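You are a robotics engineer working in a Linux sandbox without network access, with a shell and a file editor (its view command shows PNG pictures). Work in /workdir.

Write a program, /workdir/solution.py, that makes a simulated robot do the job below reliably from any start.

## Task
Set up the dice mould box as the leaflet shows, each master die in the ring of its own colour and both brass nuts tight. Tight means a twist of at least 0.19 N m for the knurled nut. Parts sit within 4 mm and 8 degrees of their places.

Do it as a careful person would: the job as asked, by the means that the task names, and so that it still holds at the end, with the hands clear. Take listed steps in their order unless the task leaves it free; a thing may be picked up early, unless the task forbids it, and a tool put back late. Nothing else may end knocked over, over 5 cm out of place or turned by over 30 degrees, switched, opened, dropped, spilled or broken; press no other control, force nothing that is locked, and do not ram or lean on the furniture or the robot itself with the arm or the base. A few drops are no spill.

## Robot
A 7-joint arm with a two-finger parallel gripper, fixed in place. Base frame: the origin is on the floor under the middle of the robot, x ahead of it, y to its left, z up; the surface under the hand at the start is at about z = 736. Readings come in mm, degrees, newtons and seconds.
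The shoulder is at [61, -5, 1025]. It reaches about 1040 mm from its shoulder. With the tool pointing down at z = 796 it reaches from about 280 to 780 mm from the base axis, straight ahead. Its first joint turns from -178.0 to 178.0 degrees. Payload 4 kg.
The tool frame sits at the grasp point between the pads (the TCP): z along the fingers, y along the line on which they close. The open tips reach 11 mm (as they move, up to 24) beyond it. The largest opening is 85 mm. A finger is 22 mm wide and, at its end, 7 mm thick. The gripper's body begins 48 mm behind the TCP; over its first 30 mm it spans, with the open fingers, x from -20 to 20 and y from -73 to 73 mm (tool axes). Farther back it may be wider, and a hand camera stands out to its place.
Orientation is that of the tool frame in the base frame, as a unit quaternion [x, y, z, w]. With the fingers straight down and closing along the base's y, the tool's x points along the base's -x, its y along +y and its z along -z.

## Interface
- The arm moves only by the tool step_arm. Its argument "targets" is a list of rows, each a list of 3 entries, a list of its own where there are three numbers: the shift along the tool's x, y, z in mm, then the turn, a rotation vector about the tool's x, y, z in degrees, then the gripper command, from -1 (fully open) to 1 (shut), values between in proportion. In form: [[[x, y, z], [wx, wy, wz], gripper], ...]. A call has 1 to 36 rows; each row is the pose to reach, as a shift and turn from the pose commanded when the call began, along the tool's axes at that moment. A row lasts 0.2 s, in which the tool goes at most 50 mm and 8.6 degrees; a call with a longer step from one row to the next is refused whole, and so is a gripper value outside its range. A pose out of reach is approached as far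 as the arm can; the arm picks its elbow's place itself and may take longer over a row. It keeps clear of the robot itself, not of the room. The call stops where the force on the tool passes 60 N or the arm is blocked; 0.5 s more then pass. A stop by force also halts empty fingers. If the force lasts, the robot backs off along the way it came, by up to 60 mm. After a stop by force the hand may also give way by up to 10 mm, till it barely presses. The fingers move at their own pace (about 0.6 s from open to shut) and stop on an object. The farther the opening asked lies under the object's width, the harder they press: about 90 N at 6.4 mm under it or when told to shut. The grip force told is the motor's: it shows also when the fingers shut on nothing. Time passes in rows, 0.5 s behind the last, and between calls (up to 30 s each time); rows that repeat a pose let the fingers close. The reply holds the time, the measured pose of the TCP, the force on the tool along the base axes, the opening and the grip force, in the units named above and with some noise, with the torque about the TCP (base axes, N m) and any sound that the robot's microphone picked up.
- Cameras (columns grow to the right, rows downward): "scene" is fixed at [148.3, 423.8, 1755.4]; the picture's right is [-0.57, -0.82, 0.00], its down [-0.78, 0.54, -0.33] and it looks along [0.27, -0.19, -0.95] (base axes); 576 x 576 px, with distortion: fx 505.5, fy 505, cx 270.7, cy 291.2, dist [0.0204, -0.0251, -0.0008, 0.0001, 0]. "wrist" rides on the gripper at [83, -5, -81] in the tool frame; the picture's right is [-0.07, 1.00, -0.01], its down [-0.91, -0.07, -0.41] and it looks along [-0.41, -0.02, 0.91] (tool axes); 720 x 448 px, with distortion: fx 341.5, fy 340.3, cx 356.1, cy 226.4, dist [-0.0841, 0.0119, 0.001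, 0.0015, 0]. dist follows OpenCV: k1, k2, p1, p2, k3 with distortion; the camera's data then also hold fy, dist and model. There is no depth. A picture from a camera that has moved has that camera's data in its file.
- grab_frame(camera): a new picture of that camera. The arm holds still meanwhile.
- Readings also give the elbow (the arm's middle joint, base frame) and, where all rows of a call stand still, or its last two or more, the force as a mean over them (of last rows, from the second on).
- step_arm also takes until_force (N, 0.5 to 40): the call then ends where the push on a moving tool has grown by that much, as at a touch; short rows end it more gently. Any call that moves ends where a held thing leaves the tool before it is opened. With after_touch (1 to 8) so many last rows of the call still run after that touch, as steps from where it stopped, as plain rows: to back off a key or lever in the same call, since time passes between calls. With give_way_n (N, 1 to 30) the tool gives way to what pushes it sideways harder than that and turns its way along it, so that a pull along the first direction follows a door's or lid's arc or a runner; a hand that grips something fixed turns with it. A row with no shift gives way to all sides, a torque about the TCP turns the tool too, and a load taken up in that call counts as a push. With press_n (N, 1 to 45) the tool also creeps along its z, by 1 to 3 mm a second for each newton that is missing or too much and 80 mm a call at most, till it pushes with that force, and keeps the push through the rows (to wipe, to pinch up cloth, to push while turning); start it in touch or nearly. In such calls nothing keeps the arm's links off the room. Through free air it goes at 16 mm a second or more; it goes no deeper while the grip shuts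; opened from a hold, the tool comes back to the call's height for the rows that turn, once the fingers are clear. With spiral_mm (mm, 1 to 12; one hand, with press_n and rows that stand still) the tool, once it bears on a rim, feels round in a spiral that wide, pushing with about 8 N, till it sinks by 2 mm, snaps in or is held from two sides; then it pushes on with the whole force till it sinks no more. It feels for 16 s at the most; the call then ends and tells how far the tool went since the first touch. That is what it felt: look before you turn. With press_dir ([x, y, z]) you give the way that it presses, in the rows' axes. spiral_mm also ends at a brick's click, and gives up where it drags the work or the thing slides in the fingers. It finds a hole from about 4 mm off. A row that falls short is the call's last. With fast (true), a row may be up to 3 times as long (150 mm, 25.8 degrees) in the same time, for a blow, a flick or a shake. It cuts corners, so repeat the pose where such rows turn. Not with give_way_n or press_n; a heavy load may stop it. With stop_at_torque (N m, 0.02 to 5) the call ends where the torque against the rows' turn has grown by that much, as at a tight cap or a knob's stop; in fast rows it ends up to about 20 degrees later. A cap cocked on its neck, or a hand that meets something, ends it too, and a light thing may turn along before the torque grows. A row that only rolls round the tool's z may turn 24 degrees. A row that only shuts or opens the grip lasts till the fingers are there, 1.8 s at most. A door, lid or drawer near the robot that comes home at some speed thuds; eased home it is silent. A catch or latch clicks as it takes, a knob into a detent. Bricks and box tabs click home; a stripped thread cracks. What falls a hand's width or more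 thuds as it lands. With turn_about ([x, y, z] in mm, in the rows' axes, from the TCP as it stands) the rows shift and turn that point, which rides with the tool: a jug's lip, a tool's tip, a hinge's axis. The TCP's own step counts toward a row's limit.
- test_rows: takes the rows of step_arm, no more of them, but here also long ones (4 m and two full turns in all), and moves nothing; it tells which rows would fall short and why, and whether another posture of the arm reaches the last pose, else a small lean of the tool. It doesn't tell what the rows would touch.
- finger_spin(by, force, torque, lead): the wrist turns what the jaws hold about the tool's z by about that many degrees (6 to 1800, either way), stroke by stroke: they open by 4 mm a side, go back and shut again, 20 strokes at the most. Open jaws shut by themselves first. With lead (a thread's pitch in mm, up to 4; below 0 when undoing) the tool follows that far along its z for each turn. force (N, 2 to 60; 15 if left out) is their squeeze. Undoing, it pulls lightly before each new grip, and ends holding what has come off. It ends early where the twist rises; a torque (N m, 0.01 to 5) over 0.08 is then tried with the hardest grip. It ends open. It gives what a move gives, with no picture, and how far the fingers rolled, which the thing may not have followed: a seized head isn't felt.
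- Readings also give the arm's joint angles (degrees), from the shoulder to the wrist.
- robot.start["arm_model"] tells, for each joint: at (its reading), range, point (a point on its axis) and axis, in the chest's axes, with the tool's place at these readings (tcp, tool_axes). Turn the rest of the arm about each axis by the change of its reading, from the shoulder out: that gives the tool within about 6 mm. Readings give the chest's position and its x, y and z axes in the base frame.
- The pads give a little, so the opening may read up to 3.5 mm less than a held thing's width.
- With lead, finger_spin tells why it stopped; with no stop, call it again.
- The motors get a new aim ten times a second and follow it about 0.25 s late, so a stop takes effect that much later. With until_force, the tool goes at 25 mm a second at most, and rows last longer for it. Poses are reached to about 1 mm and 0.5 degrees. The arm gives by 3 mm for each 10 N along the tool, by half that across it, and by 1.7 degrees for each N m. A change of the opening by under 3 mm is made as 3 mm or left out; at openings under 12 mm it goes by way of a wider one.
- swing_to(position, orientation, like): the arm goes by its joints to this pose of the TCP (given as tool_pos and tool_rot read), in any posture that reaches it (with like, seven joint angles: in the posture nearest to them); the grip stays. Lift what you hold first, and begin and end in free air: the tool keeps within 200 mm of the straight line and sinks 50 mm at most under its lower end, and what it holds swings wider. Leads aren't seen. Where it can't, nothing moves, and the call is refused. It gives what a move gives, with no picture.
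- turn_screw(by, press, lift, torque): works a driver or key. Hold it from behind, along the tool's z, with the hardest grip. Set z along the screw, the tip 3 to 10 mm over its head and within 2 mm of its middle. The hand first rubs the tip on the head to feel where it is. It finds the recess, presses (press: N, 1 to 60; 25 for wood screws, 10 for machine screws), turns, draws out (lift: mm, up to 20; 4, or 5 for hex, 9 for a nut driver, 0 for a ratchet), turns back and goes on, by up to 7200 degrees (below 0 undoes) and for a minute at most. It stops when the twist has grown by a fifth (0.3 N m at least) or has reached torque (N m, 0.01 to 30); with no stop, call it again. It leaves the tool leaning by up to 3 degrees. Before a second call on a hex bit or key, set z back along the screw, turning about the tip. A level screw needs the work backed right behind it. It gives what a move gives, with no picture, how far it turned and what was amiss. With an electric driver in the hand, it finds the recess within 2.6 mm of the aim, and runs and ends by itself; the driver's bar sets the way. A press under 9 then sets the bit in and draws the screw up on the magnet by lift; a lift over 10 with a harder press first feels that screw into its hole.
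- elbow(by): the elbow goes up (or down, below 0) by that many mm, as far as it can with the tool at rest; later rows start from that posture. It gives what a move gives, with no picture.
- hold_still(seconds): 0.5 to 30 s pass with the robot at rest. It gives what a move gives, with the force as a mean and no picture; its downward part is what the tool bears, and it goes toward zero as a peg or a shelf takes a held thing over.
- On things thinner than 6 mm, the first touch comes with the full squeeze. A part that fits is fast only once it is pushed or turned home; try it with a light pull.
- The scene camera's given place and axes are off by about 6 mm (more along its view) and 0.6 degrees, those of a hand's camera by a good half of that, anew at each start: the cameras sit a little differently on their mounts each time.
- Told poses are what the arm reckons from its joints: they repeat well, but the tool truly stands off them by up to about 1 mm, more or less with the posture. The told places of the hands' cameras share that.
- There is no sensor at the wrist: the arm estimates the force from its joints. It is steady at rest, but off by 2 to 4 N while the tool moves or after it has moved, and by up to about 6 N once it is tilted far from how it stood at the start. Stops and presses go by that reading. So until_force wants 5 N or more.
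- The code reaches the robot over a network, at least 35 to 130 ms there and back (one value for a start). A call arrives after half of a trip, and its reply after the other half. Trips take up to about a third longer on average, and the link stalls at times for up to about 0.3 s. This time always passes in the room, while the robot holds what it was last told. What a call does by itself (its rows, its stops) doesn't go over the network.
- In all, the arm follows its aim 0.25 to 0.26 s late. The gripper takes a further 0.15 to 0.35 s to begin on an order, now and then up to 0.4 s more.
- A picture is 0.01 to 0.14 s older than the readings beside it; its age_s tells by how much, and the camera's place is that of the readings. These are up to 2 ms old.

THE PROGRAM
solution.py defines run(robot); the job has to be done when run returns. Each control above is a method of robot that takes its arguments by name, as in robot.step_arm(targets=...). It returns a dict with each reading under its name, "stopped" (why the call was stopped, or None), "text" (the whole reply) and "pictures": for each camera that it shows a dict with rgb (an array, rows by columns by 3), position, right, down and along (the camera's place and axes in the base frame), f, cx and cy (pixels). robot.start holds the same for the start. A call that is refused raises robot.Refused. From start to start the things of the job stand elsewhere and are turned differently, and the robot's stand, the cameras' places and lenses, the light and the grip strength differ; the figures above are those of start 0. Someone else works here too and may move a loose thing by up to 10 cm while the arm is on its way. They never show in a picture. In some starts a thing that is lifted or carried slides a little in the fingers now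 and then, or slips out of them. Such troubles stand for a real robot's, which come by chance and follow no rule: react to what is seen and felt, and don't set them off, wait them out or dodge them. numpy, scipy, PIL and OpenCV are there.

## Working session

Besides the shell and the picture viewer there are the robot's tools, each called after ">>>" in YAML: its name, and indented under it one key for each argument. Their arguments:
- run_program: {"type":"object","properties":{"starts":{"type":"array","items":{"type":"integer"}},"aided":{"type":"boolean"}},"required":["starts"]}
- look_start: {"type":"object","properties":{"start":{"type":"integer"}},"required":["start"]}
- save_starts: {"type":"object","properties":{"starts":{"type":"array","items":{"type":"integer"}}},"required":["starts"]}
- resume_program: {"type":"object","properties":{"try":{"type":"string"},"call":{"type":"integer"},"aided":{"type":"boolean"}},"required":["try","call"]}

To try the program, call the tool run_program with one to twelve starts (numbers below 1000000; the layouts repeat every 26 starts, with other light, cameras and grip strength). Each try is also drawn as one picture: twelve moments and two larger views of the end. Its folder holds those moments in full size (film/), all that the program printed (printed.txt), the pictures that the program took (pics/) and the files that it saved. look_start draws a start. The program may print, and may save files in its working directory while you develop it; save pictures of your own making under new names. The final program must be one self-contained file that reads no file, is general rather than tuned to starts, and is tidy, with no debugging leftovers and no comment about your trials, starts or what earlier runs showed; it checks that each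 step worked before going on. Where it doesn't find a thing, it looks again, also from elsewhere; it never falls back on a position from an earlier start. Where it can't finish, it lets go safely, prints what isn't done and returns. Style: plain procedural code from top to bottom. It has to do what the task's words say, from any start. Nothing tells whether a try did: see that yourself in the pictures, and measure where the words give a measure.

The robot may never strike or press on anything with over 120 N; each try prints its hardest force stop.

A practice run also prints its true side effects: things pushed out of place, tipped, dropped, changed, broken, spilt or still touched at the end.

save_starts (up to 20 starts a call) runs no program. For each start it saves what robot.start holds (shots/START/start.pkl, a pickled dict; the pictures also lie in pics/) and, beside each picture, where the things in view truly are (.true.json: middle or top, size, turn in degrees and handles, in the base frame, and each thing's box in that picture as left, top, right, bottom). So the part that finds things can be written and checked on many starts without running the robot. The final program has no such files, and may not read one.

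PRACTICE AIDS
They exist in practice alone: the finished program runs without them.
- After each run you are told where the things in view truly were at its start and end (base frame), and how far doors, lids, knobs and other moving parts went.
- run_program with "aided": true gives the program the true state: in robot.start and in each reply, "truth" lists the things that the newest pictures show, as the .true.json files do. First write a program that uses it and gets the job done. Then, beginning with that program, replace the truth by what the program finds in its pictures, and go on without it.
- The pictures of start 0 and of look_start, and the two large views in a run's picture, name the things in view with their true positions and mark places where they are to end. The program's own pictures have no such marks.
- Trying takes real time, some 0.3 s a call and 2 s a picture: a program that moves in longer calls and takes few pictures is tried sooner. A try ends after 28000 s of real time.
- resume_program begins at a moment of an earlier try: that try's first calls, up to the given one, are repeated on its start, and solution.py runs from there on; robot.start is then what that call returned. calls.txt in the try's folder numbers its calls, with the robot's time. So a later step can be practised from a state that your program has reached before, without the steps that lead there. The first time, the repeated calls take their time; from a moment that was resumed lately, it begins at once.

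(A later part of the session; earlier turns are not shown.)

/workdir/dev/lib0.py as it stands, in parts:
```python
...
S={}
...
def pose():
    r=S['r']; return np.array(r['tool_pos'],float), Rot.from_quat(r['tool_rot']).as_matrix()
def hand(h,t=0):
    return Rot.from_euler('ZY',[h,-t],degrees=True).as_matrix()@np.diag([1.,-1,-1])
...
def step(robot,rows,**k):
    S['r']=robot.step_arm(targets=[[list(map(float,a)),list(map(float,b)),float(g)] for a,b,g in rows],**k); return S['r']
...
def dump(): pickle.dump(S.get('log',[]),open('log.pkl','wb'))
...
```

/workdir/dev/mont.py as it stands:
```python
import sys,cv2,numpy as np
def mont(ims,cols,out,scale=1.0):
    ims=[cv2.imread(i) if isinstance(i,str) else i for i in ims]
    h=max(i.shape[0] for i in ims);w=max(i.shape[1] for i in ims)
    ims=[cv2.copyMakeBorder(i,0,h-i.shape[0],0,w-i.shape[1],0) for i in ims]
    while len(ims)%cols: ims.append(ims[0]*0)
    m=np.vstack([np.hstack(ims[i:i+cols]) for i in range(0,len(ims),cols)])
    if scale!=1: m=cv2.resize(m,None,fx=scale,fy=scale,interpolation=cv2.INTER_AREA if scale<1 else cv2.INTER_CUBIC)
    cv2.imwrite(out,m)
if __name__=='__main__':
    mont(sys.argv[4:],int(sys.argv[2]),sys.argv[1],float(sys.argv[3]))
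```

```bash
cd /workdir; head -52 runs/005_start0/printed.txt | cut -c1-200; ls runs/005_start0
python3 -c "
import pickle,cv2,sys
sys.path.insert(0,'dev');from mont import mont
L=pickle.load(open('runs/005_start0/log.pkl','rb'))
g=lambda t:[r['pictures']['wrist']['rgb'][...,::-1].copy() for tag,r,_ in L if tag==t]
mont(g('leaf')+g('sweep')[3:4],2,'m1.png',1.2)
"
```

```text
clock: 8.2
tool_pos: [531.7, -111.4, 1079.9]
tool_rot: [0.985, -0.114, 0.13, 0.015]
force: [1.5, -1.7, -0.4]
torque: [0.15, 0.12, 0.06]
gripper_width: 85.1
grip_force: 0.1
joint angles: [-16.5, 13.2, -3.8, 87.1, 1.1, 64.8, -0.7]
elbow: [150.0, -32.0, 1434.9]
chest position: [-0.1, 0.0, 1024.9]
chest axes: [[1.0, 0.0, 0.0], [0.0, 1.0, 0.0], [0.0, 0.0, 1.0]]
move [ 146.8 -492.4 1150. ] -80 30 err [0.58 0.6  0.2 ] [-0.01 -0.01  0.33] None [-54.2, 4.0, 28.4, 91.2, -3.6, 55.4, 3.6] [0.8, -1.3, -0.1]
move [ 443.  -321.4 1150. ] -40 30 err [-0.72 -2.21  1.3 ] [ 0.07  0.03 -0.45] None [-31.5, 4.3, 10.0, 90.3, -1.7, 55.5, 1.4] [0.7, -2.1, -0.8]
move [ 560.    0. 1150.] 0 30 err [ 0.2  0.1 -1.5] [ 0.08 -0.02  0.14] None [-8.2, 4.7, -8.9, 90.5, 1.3, 54.9, -0.8] [1.7, -2.2, 0.2]
move [ 443.   321.4 1150. ] 40 30 err [-0.52  0.61  0.2 ] [ 0.02  0.15 -0.05] None [15.5, 5.8, -27.4, 89.4, 4.5, 55.7, -3.7] [0.7, -1.1, 0.9]
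move [ 146.8  492.4 1150. ] 80 30 err [ 0.48 -0.1   0.6 ] [ 0.28 -0.31  0.16] None [37.2, 7.8, -49.0, 89.5, 10.1, 55.4, -7.7] [1.0, -1.3, -0.1]
move [ 719.3  257.8 1037.3] 0 65 err [ 0.54  1.32 -2.04] [ 0.06  0.42 -0.1 ] None [43.4, 32.9, 13.6, 99.8, 109.8, 26.5, -134.0] [1.4, -3.3, -1.2]
move [767.9 260.1 906.8] 0 65 err [-1.62 -0.56  1.23] [-0.16 -0.09  0.04] None [35.4, 49.6, 6.8, 96.2, 131.9, 34.8, -156.7] [1.6, -4.1, -1.3]
move [794.7 162.  797.1] 0 60 err [ 0.8  -0.86 -0.86] [ 0.04 -0.    0.16] None [9.6, 61.3, -15.0, 95.2, 148.2, 42.8, -152.0] [1.0, -3.3, 0.0]
move [550. 135. 950.] 0 20 err [ 0.6  0.3 -0.8] [ 0.   -0.17  0.  ] None [-8.3, 25.7, -38.5, 103.1, 36.7, 42.9, -49.3] [1.4, -0.5, 0.7]
move [446.2 125.1 904.1] 0 24 err [-0.44 -0.56  0.86] [ 0.   -0.13  0.  ] None [1.0, 15.3, -29.1, 128.3, 50.1, 24.3, -71.7] [2.4, -2.1, -0.2]
move [498.2  92.2 864.2] 90 24 err [-0.78  0.18 -0.86] [-0.18 -0.    0.05] None [-45.8, 62.8, -79.6, 103.2, 47.3, 57.2, 45.9] [0.8, -0.2, 1.8]
move [484.5 148.4 881. ] 150 0 err [0.9  0.58 0.61] [-0.19  0.17  0.2 ] None [-21.9, 58.5, -81.1, 98.1, 59.4, 78.4, 79.7] [0.4, -2.4, 0.3]
move [502.4 139.5 881. ] 60 0 err [ 0.08 -0.7  -0.09] [-0.1  -0.06 -0.51] None [-18.9, 47.9, -63.5, 95.8, 46.2, 66.4, 2.5] [0.0, -0.4, 0.0]
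move [411.8 168.7 850.7] -30 45 err [-0.12 -0.14 -0.41] [-0.29  0.12  0.15] None [61.6, 34.2, 2.9, 130.3, 75.1, 45.2, -157.9] [2.5, -3.7, 0.0]
move [474.9 176.2 814.2] -82 24 err [-1.39  0.06 -0.08] [ 0.14  0.05 -0.1 ] None [35.8, 43.3, -1.9, 94.9, 26.4, 57.2, -137.0] [-0.3, -1.8, 0.2]
move [475.  132.9 881. ] -130 0 err [0.5  0.3  0.81] [-0.31 -0.15  0.16] None [16.8, 28.1, -1.5, 102.6, 1.3, 49.3, -148.8] [0.5, -0.8, -0.4]
move [481.2 123.2 881. ] -82 0 err [ 0.2   0.01 -0.49] [0.15 0.17 0.11] None [6.9, 29.4, -13.1, 101.7, 8.0, 49.9, -105.4] [0.8, -0.2, -0.2]
move [528.4 130.9 885.5] 8 -10 err [-0.3  -0.28  0.53] [-0.05  0.12 -0.4 ] None [-5.0, 45.1, -36.5, 79.7, 23.0, 73.2, -26.1] [0.6, -0.6, 0.1]
dict_keys(['stopped', 'text', 'taken', 'pictures'])
move [500. 100. 900.] 0 0 err [ 0.1  0.  -0.2] [-0.11 -0.23  0.34] None [-12.0, 33.5, -37.5, 97.6, 23.6, 56.8, -33.7] [2.1, 1.0, 0.0]
move [500. 100. 900.] 0 0 err [0.2 0.1 0. ] [ 0.34  0.   -0.34] None [-11.5, 33.5, -37.2, 97.2, 23.7, 57.3, -34.4] [2.2, -0.4, 0.0]
move [500. 100. 900.] 0 0 err [ 0.2  0.2 -0.2] [-0.34  0.11  0.34] None [-12.2, 33.7, -37.6, 97.3, 23.2, 57.1, -33.3] [1.9, -0.8, 0.4]
move [500. 100. 900.] 0 0 err [-1.  -0.4 -0.1] [-0.11 -0.23 -0.23] None [-12.0, 33.3, -37.3, 97.8, 23.4, 56.7, -34.1] [0.8, -0.8, 0.3]
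move [500.5 100.  900. ] 0 0 err [0.3 0.3 0.3] [ 0.23  0.   -0.23] None [-11.4, 33.6, -37.1, 97.0, 23.6, 57.5, -34.3] [-0.1, -1.1, -0.6]
move [500.5 100.  900. ] 0 0 err [0.3 0.4 0.3] [0.34 0.   0.34] None [-11.4, 33.6, -37.2, 97.0, 23.7, 57.5, -33.9] [0.4, -1.3, -0.2]
move [500.5 100.  900. ] 0 0 err [ 0.2 -0.3 -0.3] [-0.46  0.11 -0.23] None [-12.2, 33.7, -37.4, 97.3, 23.1, 57.0, -33.5] [1.0, -0.1, -0.5]
move [500.5 100.  900. ] 0 0 err [-0.4 -0.4  0.5] [-0.23 -0.23  0.34] None [-12.0, 33.3, -37.4, 97.6, 23.5, 56.8, -33.5] [1.4, -1.4, -0.9]
move [500.5 100.3 900. ] 0 0 err [-0.4 -0.4 -0.8] [ 0.23  0.   -0.23] None [-11.4, 33.6, -37.0, 97.3, 23.6, 57.2, -34.3] [1.5, -0.8, 1.2]
move [500.5 100.3 900. ] 0 0 err [0.3 0.6 0.2] [ 0.23  0.   -0.23] None [-11.3, 33.6, -37.0, 97.0, 23.5, 57.5, -34.3] [1.7, -1.0, 1.5]
move [500.5 100.3 900. ] 0 0 err [0.2 0.3 0.1] [-0.11  0.46  0.34] None [-11.7, 33.9, -37.3, 96.7, 23.3, 57.9, -33.4] [0.6, -0.6, 1.3]
g -0.5 p [500.9 100.4 900.2] ht [ 0.23 -0.23] roll -0.34 F [1.8, 0.4, 0.5] T [-0.04, 0.18, 0.06] w 64.5 0.0 None t 72.5
g 0 p [500.9 100.4 900.1] ht [ 0.23 -0.23] roll -0.34 F [1.8, 0.4, 0.5] T [-0.04, 0.18, 0.05] w 42.5 0.1 None t 74.0
g 0.3 p [500.9 100.4 900.1] ht [ 0.23 -0.23] roll -0.34 F [1.8, 0.3, 0.5] T [-0.03, 0.18, 0.05] w 30.4 0.0 None t 75.2
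g 0.5 p [500.9 100.4 900.1] ht [ 0.23 -0.23] roll -0.34 F [1.8, 0.4, 0.5] T [-0.04, 0.19, 0.05] w 21.1 0.1 None t 76.4
g 0.7 p [500.9 100.4 900.1] ht [ 0.23 -0.23] roll -0.34 F [1.8, 0.4, 0.5] T [-0.05, 0.18, 0.05] w 13.2 0.4 None t 77.7
g 0.85 p [500.9 100.4 900.1] ht [ 0.23 -0.23] roll -0.34 F [1.8, 0.4, 0.5] T [-0.04, 0.18, 0.05] w 6.4 0.0 None t 78.7
g 1 p [500.9 100.4 900.1] ht [ 0.23 -0.23] roll -0.34 F [1.9, 0.4, 0.5] T [-0.04, 0.2, 0.05] w 0.0 71.9 None t 79.9
g -1 p [500.9 100.4 900.1] ht [ 0.23 -0.23] roll -0.34 F [1.8, 0.4, 0.5] T [-0.04, 0.19, 0.04] w 85.1 0.1 None t 81.5
move [637.2 190.2 884.1] 0 24 err [ 0.06 -0.55 -0.65] [0.29 0.21 0.3 ] None [8.2, 38.5, -23.3, 92.5, 43.2, 36.5, -56.0] [1.3, -2.7, -0.1]
move [689.6 214.7 880.1] 90 0 err [0.14 0.02 0.68] [-0.   -0.16 -0.16] None [5.1, 65.0, -50.5, 41.6, 44.3, 86.1, 54.0] [0.1, -1.8, 1.0]
move [670.4 185.3 880.1] -90 0 err [-0.24  0.58  0.48] [-0.32  0.16 -0.  ] None [9.3, 54.3, -19.4, 53.3, 16.2, 74.3, -115.2] [1.0, -1.8, -0.6]
calls.txt
film
film.png
log.pkl
pics
printed.txt
solution.py
```

View /workdir/m1.png

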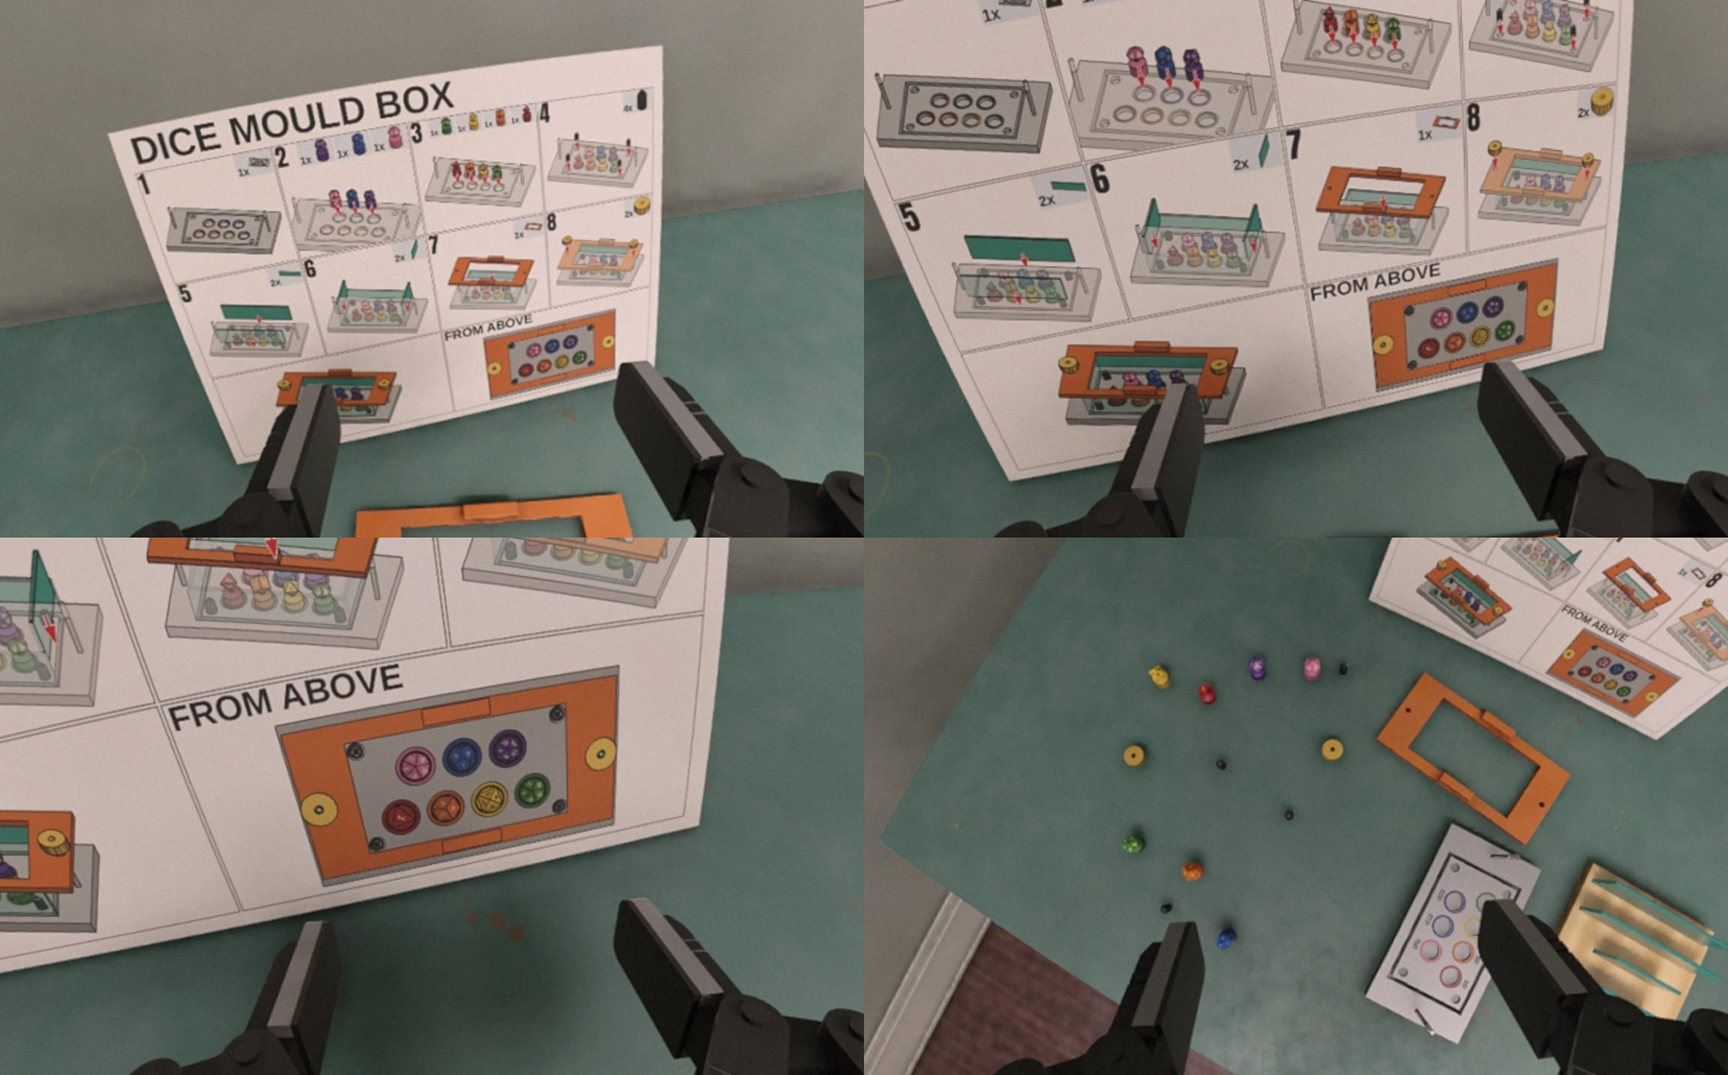

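```bash
cd /workdir; cat dev/lib0.py > solution.py; cat >> solution.py <<'EOF'
def run(robot):
    S['r']=robot.start
    r=S['r']=robot.swing_to(position=[500,0,950],orientation=list(Rot.from_matrix(hand(0,0)).as_quat()),like=[0,30,0,100,0,50,0])
    def rp(tag):
        r=S['r'];p,R=pose();print(tag,np.round(p-[500,0,950],1),np.round(Rot.from_matrix(hand(0,0).T@R).as_rotvec(degrees=True),2),r['joint angles'],r['force'],r['clock'])
    rp('swing')
    for i in range(2): S['r']=robot.hold_still(seconds=1);rp('hold')
    for d in [.1]*5+[-.3]*5+[1]*3+[-1]*3:
        step(robot,[([d,0,0],[0,0,0],-1)]);rp('x%+.1f'%d)
    for d in [.3]*4+[-.3]*4:
        step(robot,[([0,d,0],[0,0,0],-1)]*4);rp('y%+.1f'%d)
    for d in [5]*4+[-5]*4+[30,-30,30,-30]:
        step(robot,[([0,0,d],[0,0,0],-1)]);rp('z%+.1f'%d)
    S['r']=robot.hold_still(seconds=3);rp('hold')
    print(robot.test_rows(targets=[[[400,0,0],[0,0,0],-1]]))
    print(robot.test_rows(targets=[[[40,0,0],[0,0,0],-1]]))
    S['r']=robot.elbow(by=50);rp('elbow');print(S['r']['text'])
EOF
```

```text
(no output)
```

>>> run_program:
  starts: [0]

```text
start 0: the program ran to its end; ended at 49 s after 43 calls; force stops 0; side effects: none; picture: runs/006_start0/film.png
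truly, at the start (base frame, mm): mould plate middle [489.0, 135.0, 776.0], turned 8.0 degrees; four-sided master die middle [554.0, 571.0, 753.0], turned -100.0 degrees; six-sided master die middle [359.0, 445.0, 757.0], turned 152.0 degrees; eight-sided master die middle [537.0, 638.0, 756.0], turned -30.0 degrees; ten-sided master die middle [340.0, 527.0, 756.0], turned -93.0 degrees; percentile master die middle [663.0, 478.0, 756.0], turned -70.0 degrees; twelve-sided master die middle [316.0, 360.0, 756.0], turned 20.0 degrees; twenty-sided master die middle [620.0, 536.0, 757.0], turned -162.0 degrees; register cone middle [299.0, 445.0, 747.0], turned -60.0 degrees; register cone middle [487.0, 388.0, 747.0], turned 69.0 degrees; register cone middle [489.0, 499.0, 747.0], turned 55.0 degrees; register cone middle [689.0, 445.0, 747.0], turned -21.0 degrees; short mould wall middle [539.0, -76.0, 766.0], turned -83.0 degrees; short mould wall middle [578.0, -72.0, 766.0], turned -83.0 degrees; long mould wall middle [617.0, -67.0, 766.0], turned -83.0 degrees; long mould wall middle [656.0, -63.0, 766.0], turned -83.0 degrees
truly, at the end (base frame, mm): mould plate middle [489.0, 135.0, 776.0], turned 8.0 degrees; four-sided master die middle [554.0, 571.0, 753.0], turned -100.0 degrees; six-sided master die middle [359.0, 445.0, 757.0], turned 152.0 degrees; eight-sided master die middle [537.0, 638.0, 756.0], turned -30.0 degrees; ten-sided master die middle [340.0, 527.0, 756.0], turned -93.0 degrees; percentile master die middle [663.0, 478.0, 756.0], turned -70.0 degrees; twelve-sided master die middle [316.0, 360.0, 756.0], turned 20.0 degrees; twenty-sided master die middle [620.0, 536.0, 757.0], turned -162.0 degrees; register cone middle [299.0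, 445.0, 747.0], turned -60.0 degrees; register cone middle [487.0, 388.0, 747.0], turned 69.0 degrees; register cone middle [489.0, 499.0, 747.0], turned 55.0 degrees; register cone middle [689.0, 445.0, 747.0], turned -21.0 degrees; short mould wall middle [539.0, -76.0, 766.0], turned -83.0 degrees; short mould wall middle [578.0, -72.0, 766.0], turned -83.0 degrees; long mould wall middle [617.0, -67.0, 766.0], turned -83.0 degrees; long mould wall middle [656.0, -63.0, 766.0], turned -83.0 degrees
.3
y-0.3 [-0.6  0.  -0.2] [-0.34  0.    0.11] [-1.0, 23.1, -1.4, 96.0, 0.9, 61.0, -0.8] [0.4, -1.8, -0.5] 34.7
z+5.0 [-1.3 -0.  -5.4] [-0.34 -0.11  0.11] [-1.0, 23.4, -1.4, 96.6, 1.0, 60.1, -0.9] [1.6, -1.5, -0.2] 35.5
z+5.0 [-1.  -0.1 -9.8] [-0.34  0.    0.11] [-1.0, 23.7, -1.4, 97.0, 1.0, 59.3, -0.9] [0.9, -0.1, -0.2] 36.2
z+5.0 [ -1.1   0.1 -15.1] [-0.34  0.    0.11] [-1.0, 24.1, -1.4, 97.5, 1.0, 58.5, -0.9] [1.1, 0.4, 0.8] 37.0
z+5.0 [ -0.8   0.1 -20. ] [-0.34 -0.11  0.11] [-1.0, 24.4, -1.4, 98.0, 1.0, 57.7, -0.9] [-0.1, -0.8, 1.6] 37.7
z-5.0 [ -1.4  -0.  -15.2] [-0.34  0.    0.11] [-1.0, 24.0, -1.4, 97.6, 1.0, 58.4, -0.9] [1.4, -1.3, -0.7] 38.5
z-5.0 [-1.2 -0.1 -9.6] [-0.34  0.    0.11] [-1.0, 23.7, -1.4, 97.1, 1.0, 59.3, -0.9] [0.7, -1.5, 0.1] 39.2
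z-5.0 [-1.7 -0.  -5.2] [-0.34  0.    0.11] [-1.0, 23.3, -1.4, 96.7, 1.0, 60.1, -0.8] [-0.3, -0.8, -0.7] 40.0
z-5.0 [-1.2 -0.1  0.1] [-0.34  0.    0.11] [-1.0, 23.0, -1.4, 96.1, 0.9, 60.9, -0.8] [-0.2, -1.6, -0.5] 40.8
z+30.0 [ -0.8   0.1 -30. ] [ 0.11 -0.11  0.  ] [-1.2, 25.2, -1.5, 98.9, 0.7, 56.0, -0.5] [0.2, -1.2, 0.0] 41.5
z-30.0 [-0.7  0.1 -0.1] [0.11 0.   0.11] [-1.4, 23.0, -1.5, 96.0, 0.5, 60.9, -0.4] [1.2, -1.0, -0.6] 42.4
z+30.0 [ -0.8   0.1 -30.1] [ 0.11 -0.11  0.  ] [-1.3, 25.3, -1.5, 98.8, 0.6, 56.0, -0.4] [1.9, -1.8, -0.8] 43.2
z-30.0 [-1.4  0.2 -0.1] [0.23 0.11 0.11] [-1.4, 22.9, -1.5, 96.2, 0.5, 60.8, -0.3] [0.4, -1.2, -1.7] 44.0
hold [-1.  -0.1 -0.2] [0.11 0.   0.11] [-1.4, 23.0, -1.5, 96.1, 0.5, 60.9, -0.3] [0.7, -0.4, -1.3] 47.5
{'stopped': None, 'text': 'would fall short: row 1 (row 1: joint 4 at its end (1 is at the shoulder); short by 141.0 mm and 0.0 degrees; no clear posture reaches the last pose from here)', 'would fall short': 'row 1 (row 1: joint 4 at its end (1 is at the shoulder); short by 141.0 mm and 0.0 degrees; no clear posture reaches the last pose from here)', 'pictures': {}}
{'stopped': None, 'text': 'every row is in reach', 'every row is in reach': '', 'pictures': {}}
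elbow [-1.  -0.1 -0.2] [0.11 0.   0.11] [-1.4, 23.0, -1.5, 96.1, 0.5, 60.9, -0.3] [0.7, -0.4, -1.3] 48.5
clock: 48.5
tool_pos: [499.0, -0.1, 949.8]
tool_rot: [1.0, -0.001, 0.0, -0.001]
force: [0.7, -0.4, -1.3]
torque: [0.08, 0.11, 0.03]
gripper_width: 85.1
grip_force: 0.1
joint angles: [-1.4, 23.0, -1.5, 96.1, 0.5, 60.9, -0.3]
elbow: [224.0, -9.0, 1412.0]
out of reach, approached as far as the arm can: row 1
chest position: [-0.1, 0.0, 1024.9]
chest axes: [[1.0, 0.0, 0.0], [0.0, 1.0, 0.0], [0.0, 0.0, 1.0]]
```

```bash
cd /workdir; head -40 runs/006_start0/printed.txt
```

```text
swing [0.  0.1 0.4] [-0.34  0.    0.  ] [-1.0, 23.1, -1.4, 95.8, 1.0, 61.1, -0.9] [1.2, -1.2, 0.4] 8.2
hold [0.  0.1 0.3] [-0.34  0.    0.11] [-1.0, 23.1, -1.4, 95.8, 1.0, 61.1, -0.9] [1.2, -1.2, 0.5] 9.8
hold [0.  0.1 0.4] [-0.34  0.    0.11] [-1.0, 23.1, -1.4, 95.8, 1.0, 61.1, -0.9] [1.2, -1.3, 0.4] 11.4
x+0.1 [0.  0.1 0.4] [-0.34  0.    0.11] [-1.0, 23.1, -1.4, 95.8, 1.0, 61.1, -0.9] [1.2, -1.2, 0.4] 12.1
x+0.1 [0.  0.1 0.4] [-0.34  0.    0.11] [-1.0, 23.1, -1.4, 95.8, 1.0, 61.1, -0.9] [1.2, -1.2, 0.4] 12.9
x+0.1 [0.  0.1 0.4] [-0.34  0.    0.11] [-1.0, 23.1, -1.4, 95.8, 1.0, 61.1, -0.9] [1.2, -1.2, 0.4] 13.7
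x+0.1 [0.  0.1 0.4] [-0.34  0.    0.11] [-1.0, 23.1, -1.4, 95.8, 1.0, 61.1, -0.9] [1.2, -1.3, 0.4] 14.4
x+0.1 [0.  0.1 0.4] [-0.34  0.    0.11] [-1.0, 23.1, -1.4, 95.8, 1.0, 61.1, -0.9] [1.1, -1.2, 0.5] 15.2
x-0.3 [0.  0.1 0.4] [-0.34  0.    0.11] [-1.0, 23.1, -1.4, 95.8, 1.0, 61.1, -0.9] [1.2, -1.2, 0.5] 15.9
x-0.3 [0.  0.1 0.4] [-0.34  0.    0.11] [-1.0, 23.1, -1.4, 95.8, 1.0, 61.1, -0.9] [1.2, -1.2, 0.5] 16.7
x-0.3 [0.  0.1 0.4] [-0.34  0.    0.11] [-1.0, 23.1, -1.4, 95.8, 1.0, 61.1, -0.9] [1.2, -1.2, 0.5] 17.4
x-0.3 [0.  0.1 0.4] [-0.34  0.    0.11] [-1.0, 23.1, -1.4, 95.8, 1.0, 61.1, -0.9] [1.2, -1.2, 0.5] 18.2
x-0.3 [-1.   0.1  0. ] [-0.34  0.    0.11] [-1.0, 23.0, -1.4, 96.0, 0.9, 61.0, -0.8] [1.7, -1.3, 0.2] 19.0
x+1.0 [ 0.2 -0.6 -0.2] [-0.34  0.    0.11] [-1.0, 23.2, -1.4, 95.8, 0.9, 61.1, -0.8] [1.7, -1.5, 0.2] 19.7
x+1.0 [ 0.5  0.5 -0.1] [-0.34  0.    0.  ] [-0.9, 23.2, -1.4, 95.7, 1.0, 61.1, -0.9] [1.3, -1.7, 0.5] 20.5
x+1.0 [ 1.6 -0.3 -0.2] [-0.34  0.    0.11] [-1.0, 23.3, -1.4, 95.6, 0.9, 61.1, -0.8] [0.5, -1.1, 0.5] 21.2
x-1.0 [ 1.6 -0.2 -0.2] [-0.34  0.    0.11] [-1.0, 23.3, -1.4, 95.6, 0.9, 61.1, -0.8] [0.5, -1.2, 0.5] 22.0
x-1.0 [ 0.1 -0.4 -0.1] [-0.34  0.    0.  ] [-1.0, 23.2, -1.4, 95.8, 1.0, 61.0, -0.8] [1.3, -0.2, -0.2] 22.9
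x-1.0 [-0.9  0.1  0. ] [-0.34  0.    0.  ] [-1.0, 23.0, -1.4, 96.0, 1.0, 61.0, -0.8] [1.3, -1.4, -0.6] 23.7
y+0.3 [-0.8  0.1 -0.1] [-0.34  0.    0.11] [-1.0, 23.1, -1.4, 96.0, 0.9, 61.0, -0.8] [1.3, -1.4, -0.5] 25.0
y+0.3 [-1.2 -0.9  0.1] [-0.34  0.    0.11] [-1.1, 23.0, -1.4, 96.1, 0.9, 60.9, -0.7] [0.7, -0.8, -0.6] 26.4
y+0.3 [-1.2 -0.9  0. ] [-0.34  0.    0.11] [-1.1, 23.0, -1.4, 96.1, 0.9, 60.9, -0.7] [0.7, -0.8, -0.6] 27.8
y+0.3 [-1.2 -0.9  0. ] [-0.34  0.    0.11] [-1.1, 23.0, -1.4, 96.1, 0.9, 60.9, -0.7] [0.7, -0.9, -0.6] 29.1
y-0.3 [-1.2 -0.9  0. ] [-0.34  0.    0.11] [-1.1, 23.0, -1.4, 96.1, 0.9, 60.9, -0.7] [0.7, -0.9, -0.7] 30.5
y-0.3 [-1.2 -0.9  0. ] [-0.34  0.    0.11] [-1.1, 23.0, -1.4, 96.1, 0.9, 60.9, -0.7] [0.7, -0.8, -0.7] 31.8
y-0.3 [-0.6 -0.3  0.1] [-0.34  0.    0.11] [-1.0, 23.0, -1.4, 96.0, 0.9, 61.0, -0.8] [0.6, -1.6, -0.4] 33.3
y-0.3 [-0.6  0.  -0.2] [-0.34  0.    0.11] [-1.0, 23.1, -1.4, 96.0, 0.9, 61.0, -0.8] [0.4, -1.8, -0.5] 34.7
z+5.0 [-1.3 -0.  -5.4] [-0.34 -0.11  0.11] [-1.0, 23.4, -1.4, 96.6, 1.0, 60.1, -0.9] [1.6, -1.5, -0.2] 35.5
z+5.0 [-1.  -0.1 -9.8] [-0.34  0.    0.11] [-1.0, 23.7, -1.4, 97.0, 1.0, 59.3, -0.9] [0.9, -0.1, -0.2] 36.2
z+5.0 [ -1.1   0.1 -15.1] [-0.34  0.    0.11] [-1.0, 24.1, -1.4, 97.5, 1.0, 58.5, -0.9] [1.1, 0.4, 0.8] 37.0
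z+5.0 [ -0.8   0.1 -20. ] [-0.34 -0.11  0.11] [-1.0, 24.4, -1.4, 98.0, 1.0, 57.7, -0.9] [-0.1, -0.8, 1.6] 37.7
z-5.0 [ -1.4  -0.  -15.2] [-0.34  0.    0.11] [-1.0, 24.0, -1.4, 97.6, 1.0, 58.4, -0.9] [1.4, -1.3, -0.7] 38.5
z-5.0 [-1.2 -0.1 -9.6] [-0.34  0.    0.11] [-1.0, 23.7, -1.4, 97.1, 1.0, 59.3, -0.9] [0.7, -1.5, 0.1] 39.2
z-5.0 [-1.7 -0.  -5.2] [-0.34  0.    0.11] [-1.0, 23.3, -1.4, 96.7, 1.0, 60.1, -0.8] [-0.3, -0.8, -0.7] 40.0
z-5.0 [-1.2 -0.1  0.1] [-0.34  0.    0.11] [-1.0, 23.0, -1.4, 96.1, 0.9, 60.9, -0.8] [-0.2, -1.6, -0.5] 40.8
z+30.0 [ -0.8   0.1 -30. ] [ 0.11 -0.11  0.  ] [-1.2, 25.2, -1.5, 98.9, 0.7, 56.0, -0.5] [0.2, -1.2, 0.0] 41.5
z-30.0 [-0.7  0.1 -0.1] [0.11 0.   0.11] [-1.4, 23.0, -1.5, 96.0, 0.5, 60.9, -0.4] [1.2, -1.0, -0.6] 42.4
z+30.0 [ -0.8   0.1 -30.1] [ 0.11 -0.11  0.  ] [-1.3, 25.3, -1.5, 98.8, 0.6, 56.0, -0.4] [1.9, -1.8, -0.8] 43.2
z-30.0 [-1.4  0.2 -0.1] [0.23 0.11 0.11] [-1.4, 22.9, -1.5, 96.2, 0.5, 60.8, -0.3] [0.4, -1.2, -1.7] 44.0
hold [-1.  -0.1 -0.2] [0.11 0.   0.11] [-1.4, 23.0, -1.5, 96.1, 0.5, 60.9, -0.3] [0.7, -0.4, -1.3] 47.5
```

```bash
cd /workdir; cat > dev/cam0.py <<'EOF'
import numpy as np,cv2,pickle,sys
from scipy.spatial.transform import Rotation as Rot
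from scipy.optimize import least_squares
from scipy.ndimage import map_coordinates
sys.path.insert(0,'/workdir/dev')
from mont import mont
np.set_printoptions(precision=2,suppress=True,linewidth=160)
def load(run): return [(t,r['pictures']['wrist']) for t,r,_ in pickle.load(open(f'/workdir/runs/{run}/log.pkl','rb'))]
def cpose(v,e):
    R=np.array([v['right'],v['down'],v['along']]).T
    return v['position']+R@e[:3],R@Rot.from_rotvec(e[3:6],degrees=True).as_matrix()
def proj(v,P,e):
    C,R=cpose(v,e);q=(P-C)@R;x=q[...,0]/q[...,2];y=q[...,1]/q[...,2]
    k1,k2,p1,p2,k3=v['dist'];r=x*x+y*y;d=1+r*(k1+r*(k2+r*k3))
    f=1+(e[6]/100 if len(e)>6 else 0)
    return np.stack([f*v['f']*(x*d+2*p1*x*y+p2*(r+2*x*x))+v['cx']+(e[7] if len(e)>7 else 0),f*v['fy']*(y*d+p1*(r+2*y*y)+2*p2*x*y)+v['cy']+(e[8] if len(e)>7 else 0)],-1)
def place(q,P):
    return np.asarray(P)*q[4]@Rot.from_euler('z',q[3],degrees=True).as_matrix().T+q[:3]
def ortho(v,e,q,hx,hy,z=0,res=5):
    X,Y=np.meshgrid(np.arange(-hx*res,hx*res+1)/res,-np.arange(-hy*res,hy*res+1)/res)
    uv=proj(v,place(q,np.stack([X,Y,X*0+z],-1)),e).astype(np.float32)
    return cv2.remap(v['rgb'][...,::-1].copy(),uv[...,0],uv[...,1],cv2.INTER_CUBIC)
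def samp(img,uv):
    uv=uv.astype(np.float32);return cv2.remap(img,uv[...,0],uv[...,1],cv2.INTER_LINEAR)
EOF
cat > dev/a1.py <<'EOF'
from cam0 import *
V=[v for t,v in load('005_start0') if t=='plate']
q=np.array([489,135,752,8,1.]);e=np.zeros(9)
rings=np.array([[-51,-19],[-17,-19],[17,-19],[51,-19],[-34,19],[0,19],[34,19.]]);rr=13.5
a=np.linspace(0,2*np.pi,40,endpoint=False);U=np.stack([np.cos(a),np.sin(a),a*0],-1)
for it,rng in enumerate([7,5,3,3,3]):
    obs=[]
    for v in V:
        lab=cv2.cvtColor(v['rgb'].astype(np.float32)/255,cv2.COLOR_RGB2Lab)
        s=np.linspace(-rng,rng,41)
        for k,c in enumerate(rings):
            P=np.r_[c,0]+U[:,None]*(rr+s)[None,:,None]
            uv=proj(v,place(q,P),e);L=samp(lab,uv)
            g=np.median(L[:,-1,1:],0);ch=np.linalg.norm(L[...,1:]-g,axis=-1)
            w=np.clip(ch-.5*ch.max(1,keepdims=True),0,None);m=(w[...,None]*uv).sum(1)/(w.sum(1)[:,None]+1e-9)
            n=uv[:,-1]-uv[:,0];n/=np.linalg.norm(n,axis=1)[:,None]
            t=np.roll(uv[:,20],1,0)-np.roll(uv[:,20],-1,0);n=np.stack([t[:,1],-t[:,0]],-1);n/=np.linalg.norm(n,axis=1)[:,None]
            obs.append((v,k,m,n*(ch.max(1)>10)[:,None]))
    def un(x): return np.r_[x[:4],1],x[4:13],x[13:27].reshape(7,2),x[27]
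    def res(x):
        q,e,R,r=un(x)
        return np.concatenate([((proj(v,place(q,np.r_[R[k],0]+U*r),e)-m)*n).sum(1) for v,k,m,n in obs]+[[100*R[:,0].mean(),100*(R[:4,1].mean()+R[4:,1].mean()),100*(R[0,1]-R[3,1])],e[6:]*float(sys.argv[1])])
    o=least_squares(res,np.r_[q[:4],e,rings.ravel(),rr],loss='soft_l1',f_scale=.5)
    q,e,rings,rr=un(o.x)
    print(q,e,rr,np.median(abs(o.fun)))
print(rings.T)
print([round(float(np.median(abs(f))),2) for f in o.fun[:-6].reshape(len(V),-1)])
pickle.dump((q,e),open('dev/q0.pkl','wb'))
cv2.imwrite('m1.png',ortho(V[1],e,q,130,70,0,6))
EOF
python3 dev/a1.py 0.01; python3 dev/a1.py 1000
```

```text
[488.22 134.06 753.88   8.6    1.  ] [-3.93 -0.6  -6.81 -0.01 -0.84 -0.39 -0.73 -5.66 -1.4 ] 12.471905890631541 0.365624612379285
[488.17 134.07 753.79   8.14   1.  ] [-4.34 -0.18 -5.44  0.17  0.2   0.07 -2.49  0.22 -1.72] 12.889131834083035 0.1645631156667232
[488.17 134.07 753.79   8.13   1.  ] [-4.33 -0.19 -5.42  0.17  0.2   0.08 -2.48  0.2  -1.7 ] 12.888079485906536 0.1640163907661878
[488.17 134.07 753.79   8.13   1.  ] [-4.33 -0.19 -5.42  0.17  0.2   0.08 -2.48  0.2  -1.7 ] 12.888055832654238 0.16388839468968425
[488.17 134.07 753.79   8.13   1.  ] [-4.33 -0.19 -5.42  0.17  0.2   0.08 -2.48  0.2  -1.7 ] 12.887992358333035 0.16358585730666686
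[[-51.95 -17.32  17.31  51.95 -34.62   0.01  34.62]
 [-18.76 -18.75 -18.75 -18.76  18.76  18.76  18.74]]
[0.13, 0.18, 0.11, 0.15, 0.41, 0.06, 0.2, 0.22, 0.29]
[488.23 134.06 753.81   8.86   1.  ] [-4.   -0.52 -6.55 -0.23  0.13 -0.65 -0.   -0.   -0.  ] 12.382406253295022 0.36101525067493967
[488.19 134.09 753.67   8.1    1.  ] [-4.32 -0.2  -5.68 -0.12  0.18  0.12 -0.   -0.    0.  ] 12.587964601082787 0.1718762709375722
[488.19 134.09 753.67   8.1    1.  ] [-4.32 -0.2  -5.68 -0.12  0.18  0.12 -0.   -0.    0.  ] 12.588481738710648 0.1728469492602384
[488.19 134.09 753.67   8.1    1.  ] [-4.32 -0.2  -5.69 -0.12  0.18  0.12 -0.   -0.    0.  ] 12.588675273548937 0.1725359308692168
[488.19 134.09 753.67   8.1    1.  ] [-4.32 -0.2  -5.69 -0.12  0.18  0.12 -0.   -0.    0.  ] 12.588637753643345 0.17268303952855882
[[-50.75 -16.91  16.91  50.73 -33.83   0.02  33.82]
 [-18.32 -18.32 -18.32 -18.32  18.33  18.33  18.3 ]]
[0.12, 0.22, 0.12, 0.16, 0.4, 0.06, 0.21, 0.23, 0.28]
```

View /workdir/m1.png

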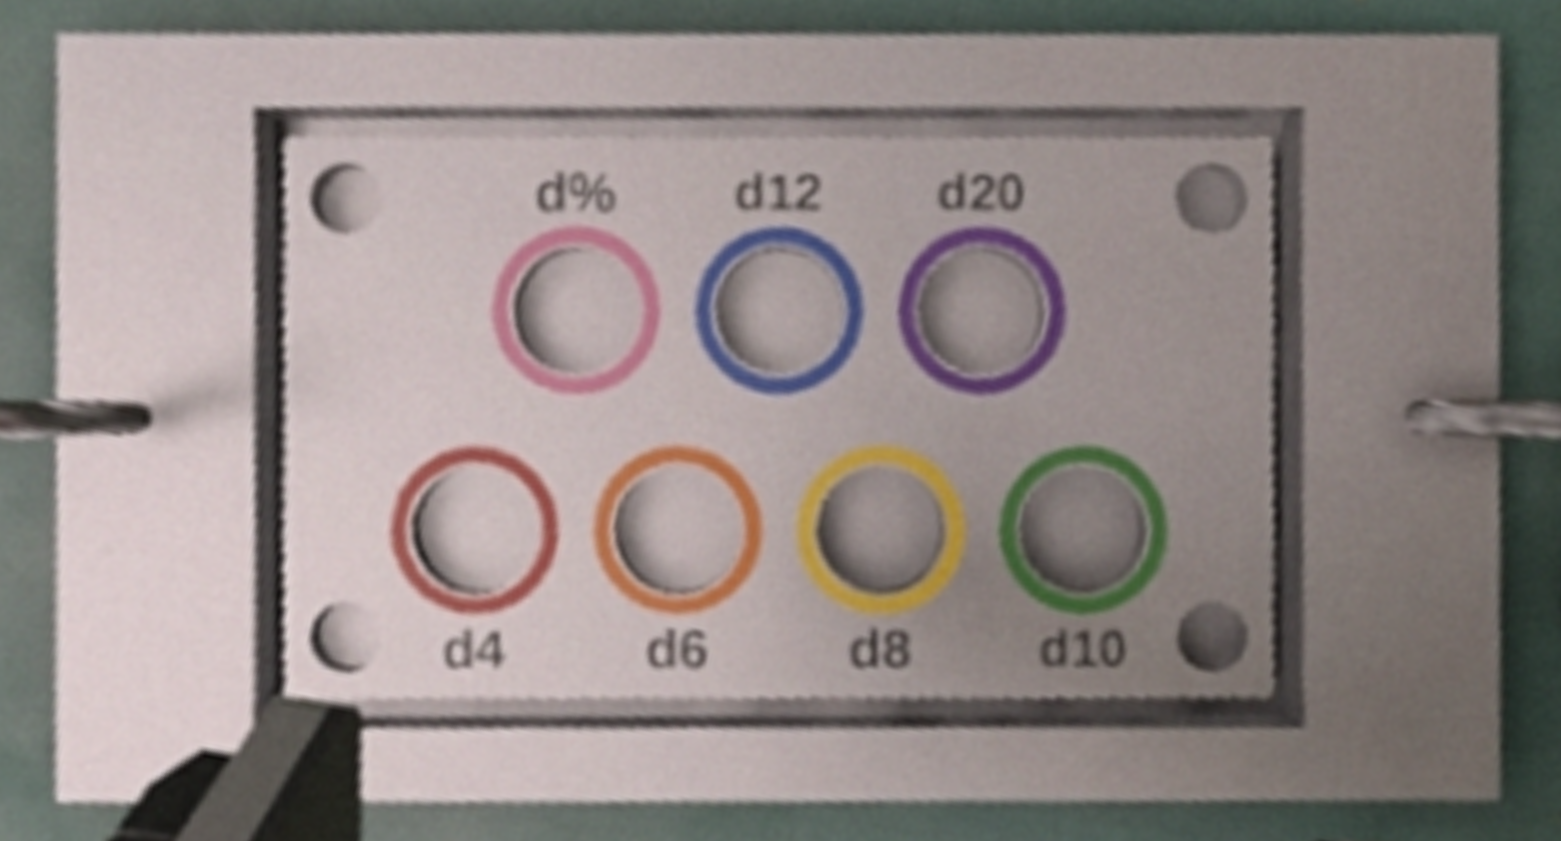

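```bash
cd /workdir; cat > dev/a2.py <<'EOF'
from cam0 import *
from scipy.signal import find_peaks
L=load('005_start0')
V=[v for t,v in L if t=='plate']
q,e=pickle.load(open('dev/q0.pkl','rb'));q[4]=33.83/36
def prof(v,P,N,rng=4):
    s=np.arange(-rng,rng,.05)
    uv=proj(v,place(q,P[:,None]+N[:,None]*s[None,:,None]),e)
    ok=((uv>0)&(uv<[719,447])).all((1,2))
    if ok.sum()<4: return []
    I=np.median(samp(v['rgb'].astype(np.float32)**2.2/255**1.2,uv[ok]),0)
    from scipy.ndimage import gaussian_filter1d as gf
    G=gf(I,4,axis=0,order=1)*20;g=np.linalg.norm(G,axis=1)
    pk,_=find_peaks(g,height=max(6,g.max()*.15))
    return ' '.join('%.2f(%d)'%(s[i],g[i]*np.sign(G[i].sum())) for i in pk)
def line(a,b,n,k=40):
    t=np.linspace(0,1,k)[:,None];return np.array(a)*(1-t)+np.array(b)*t,np.tile(np.array(n,float),(k,1))
for name,(P,N) in dict(
  xo=line([128,10,0],[128,60,0],[1,0,0]),xo_=line([-128,10,0],[-128,60,0],[-1,0,0]),
  yo=line([-60,68,0],[60,68,0],[0,1,0]),yo_=line([-60,-68,0],[60,-68,0],[0,-1,0]),
  gx90=line([90,-40,0],[90,40,0],[1,0,0]),gx90_=line([-90,-40,0],[-90,40,0],[-1,0,0]),
  gy52=line([-60,52,0],[60,52,0],[0,1,0]),gy52_=line([-60,-52,0],[60,-52,0],[0,-1,0])).items():
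    print(name,' | '.join(str(prof(V[i],P,N)) for i in (0,1,5,2,7)))
o=[ortho(V[5],e,np.r_[place(q,[x,y,0]),q[3:]],18,18,0,10) for x,y in [(77,39),(-77,39),(77,-39),(-77,-39),(0,19.5)]]
o+=[ortho(V[4],e,np.r_[place(q,[x,y,0]),q[3:]],18,18,0,10) for x,y in [(77,39),(-77,39),(77,-39),(-77,-39),(0,19.5)]]
for i,im in enumerate(o):
    for a in np.linspace(0,6.28,17):
        r=113 if i%5==4 else 63
        cv2.circle(im,(int(round(180+r*np.cos(a))),int(round(180+r*np.sin(a)))),1,(0,255,0),-1)
mont(o,5,'m1.png',.8)
g=lambda t:[v['rgb'][...,::-1].copy() for tag,v in L if tag==t]
mont([g('frame')[0],g('frame')[1],g('frame')[3],g('rack')[0],g('rack')[1],g('rack')[2],g('grip')[3],g('die')[0],g('die')[1]],3,'m2.png',.8)
EOF
python3 dev/a2.py
```

```text
xo -0.55(-31) | -0.75(-57) | -0.05(-47) | -0.25(-31) | -0.15(-26)
xo_ 0.15(-74) | 0.20(-129) | -0.10(-87) | -0.45(-173) | 0.20(-77)
yo 0.55(-41) | 0.40(-110) | 0.50(-71) | 0.40(-96) | 0.70(-37)
yo_ -0.65(-61) | -0.55(-113) | -0.65(-111) | -0.55(-42) | -0.50(-81)
gx90 -2.70(-46) -0.20(14) 2.65(28) | -2.80(-80) -0.95(20) 2.75(55) | -2.40(-79) 3.10(49) | -2.50(-30) 3.15(31) | -2.45(-54) -0.70(14) 3.15(29)
gx90_ -2.25(-96) 3.40(77) | -2.05(-184) 3.35(162) | -2.45(-173) 3.20(168) | -2.60(-143) 2.85(144) | -2.00(-113) 3.40(88)
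gy52 -1.95(-21) 1.70(-10) 3.55(29) | -1.80(-34) 1.55(-60) 3.55(78) | -1.80(-47) 0.90(-17) 3.60(50) | -1.90(-75) 3.50(54) | -1.70(-54) 3.55(40)
gy52_ -2.95(-50) 0.40(-14) 2.60(75) | -2.70(-103) 0.30(-36) 2.65(116) | -2.75(-120) -0.15(-32) 2.70(148) | -2.80(-65) 2.75(64) | -2.85(-67) -0.55(40) 2.70(41)
```

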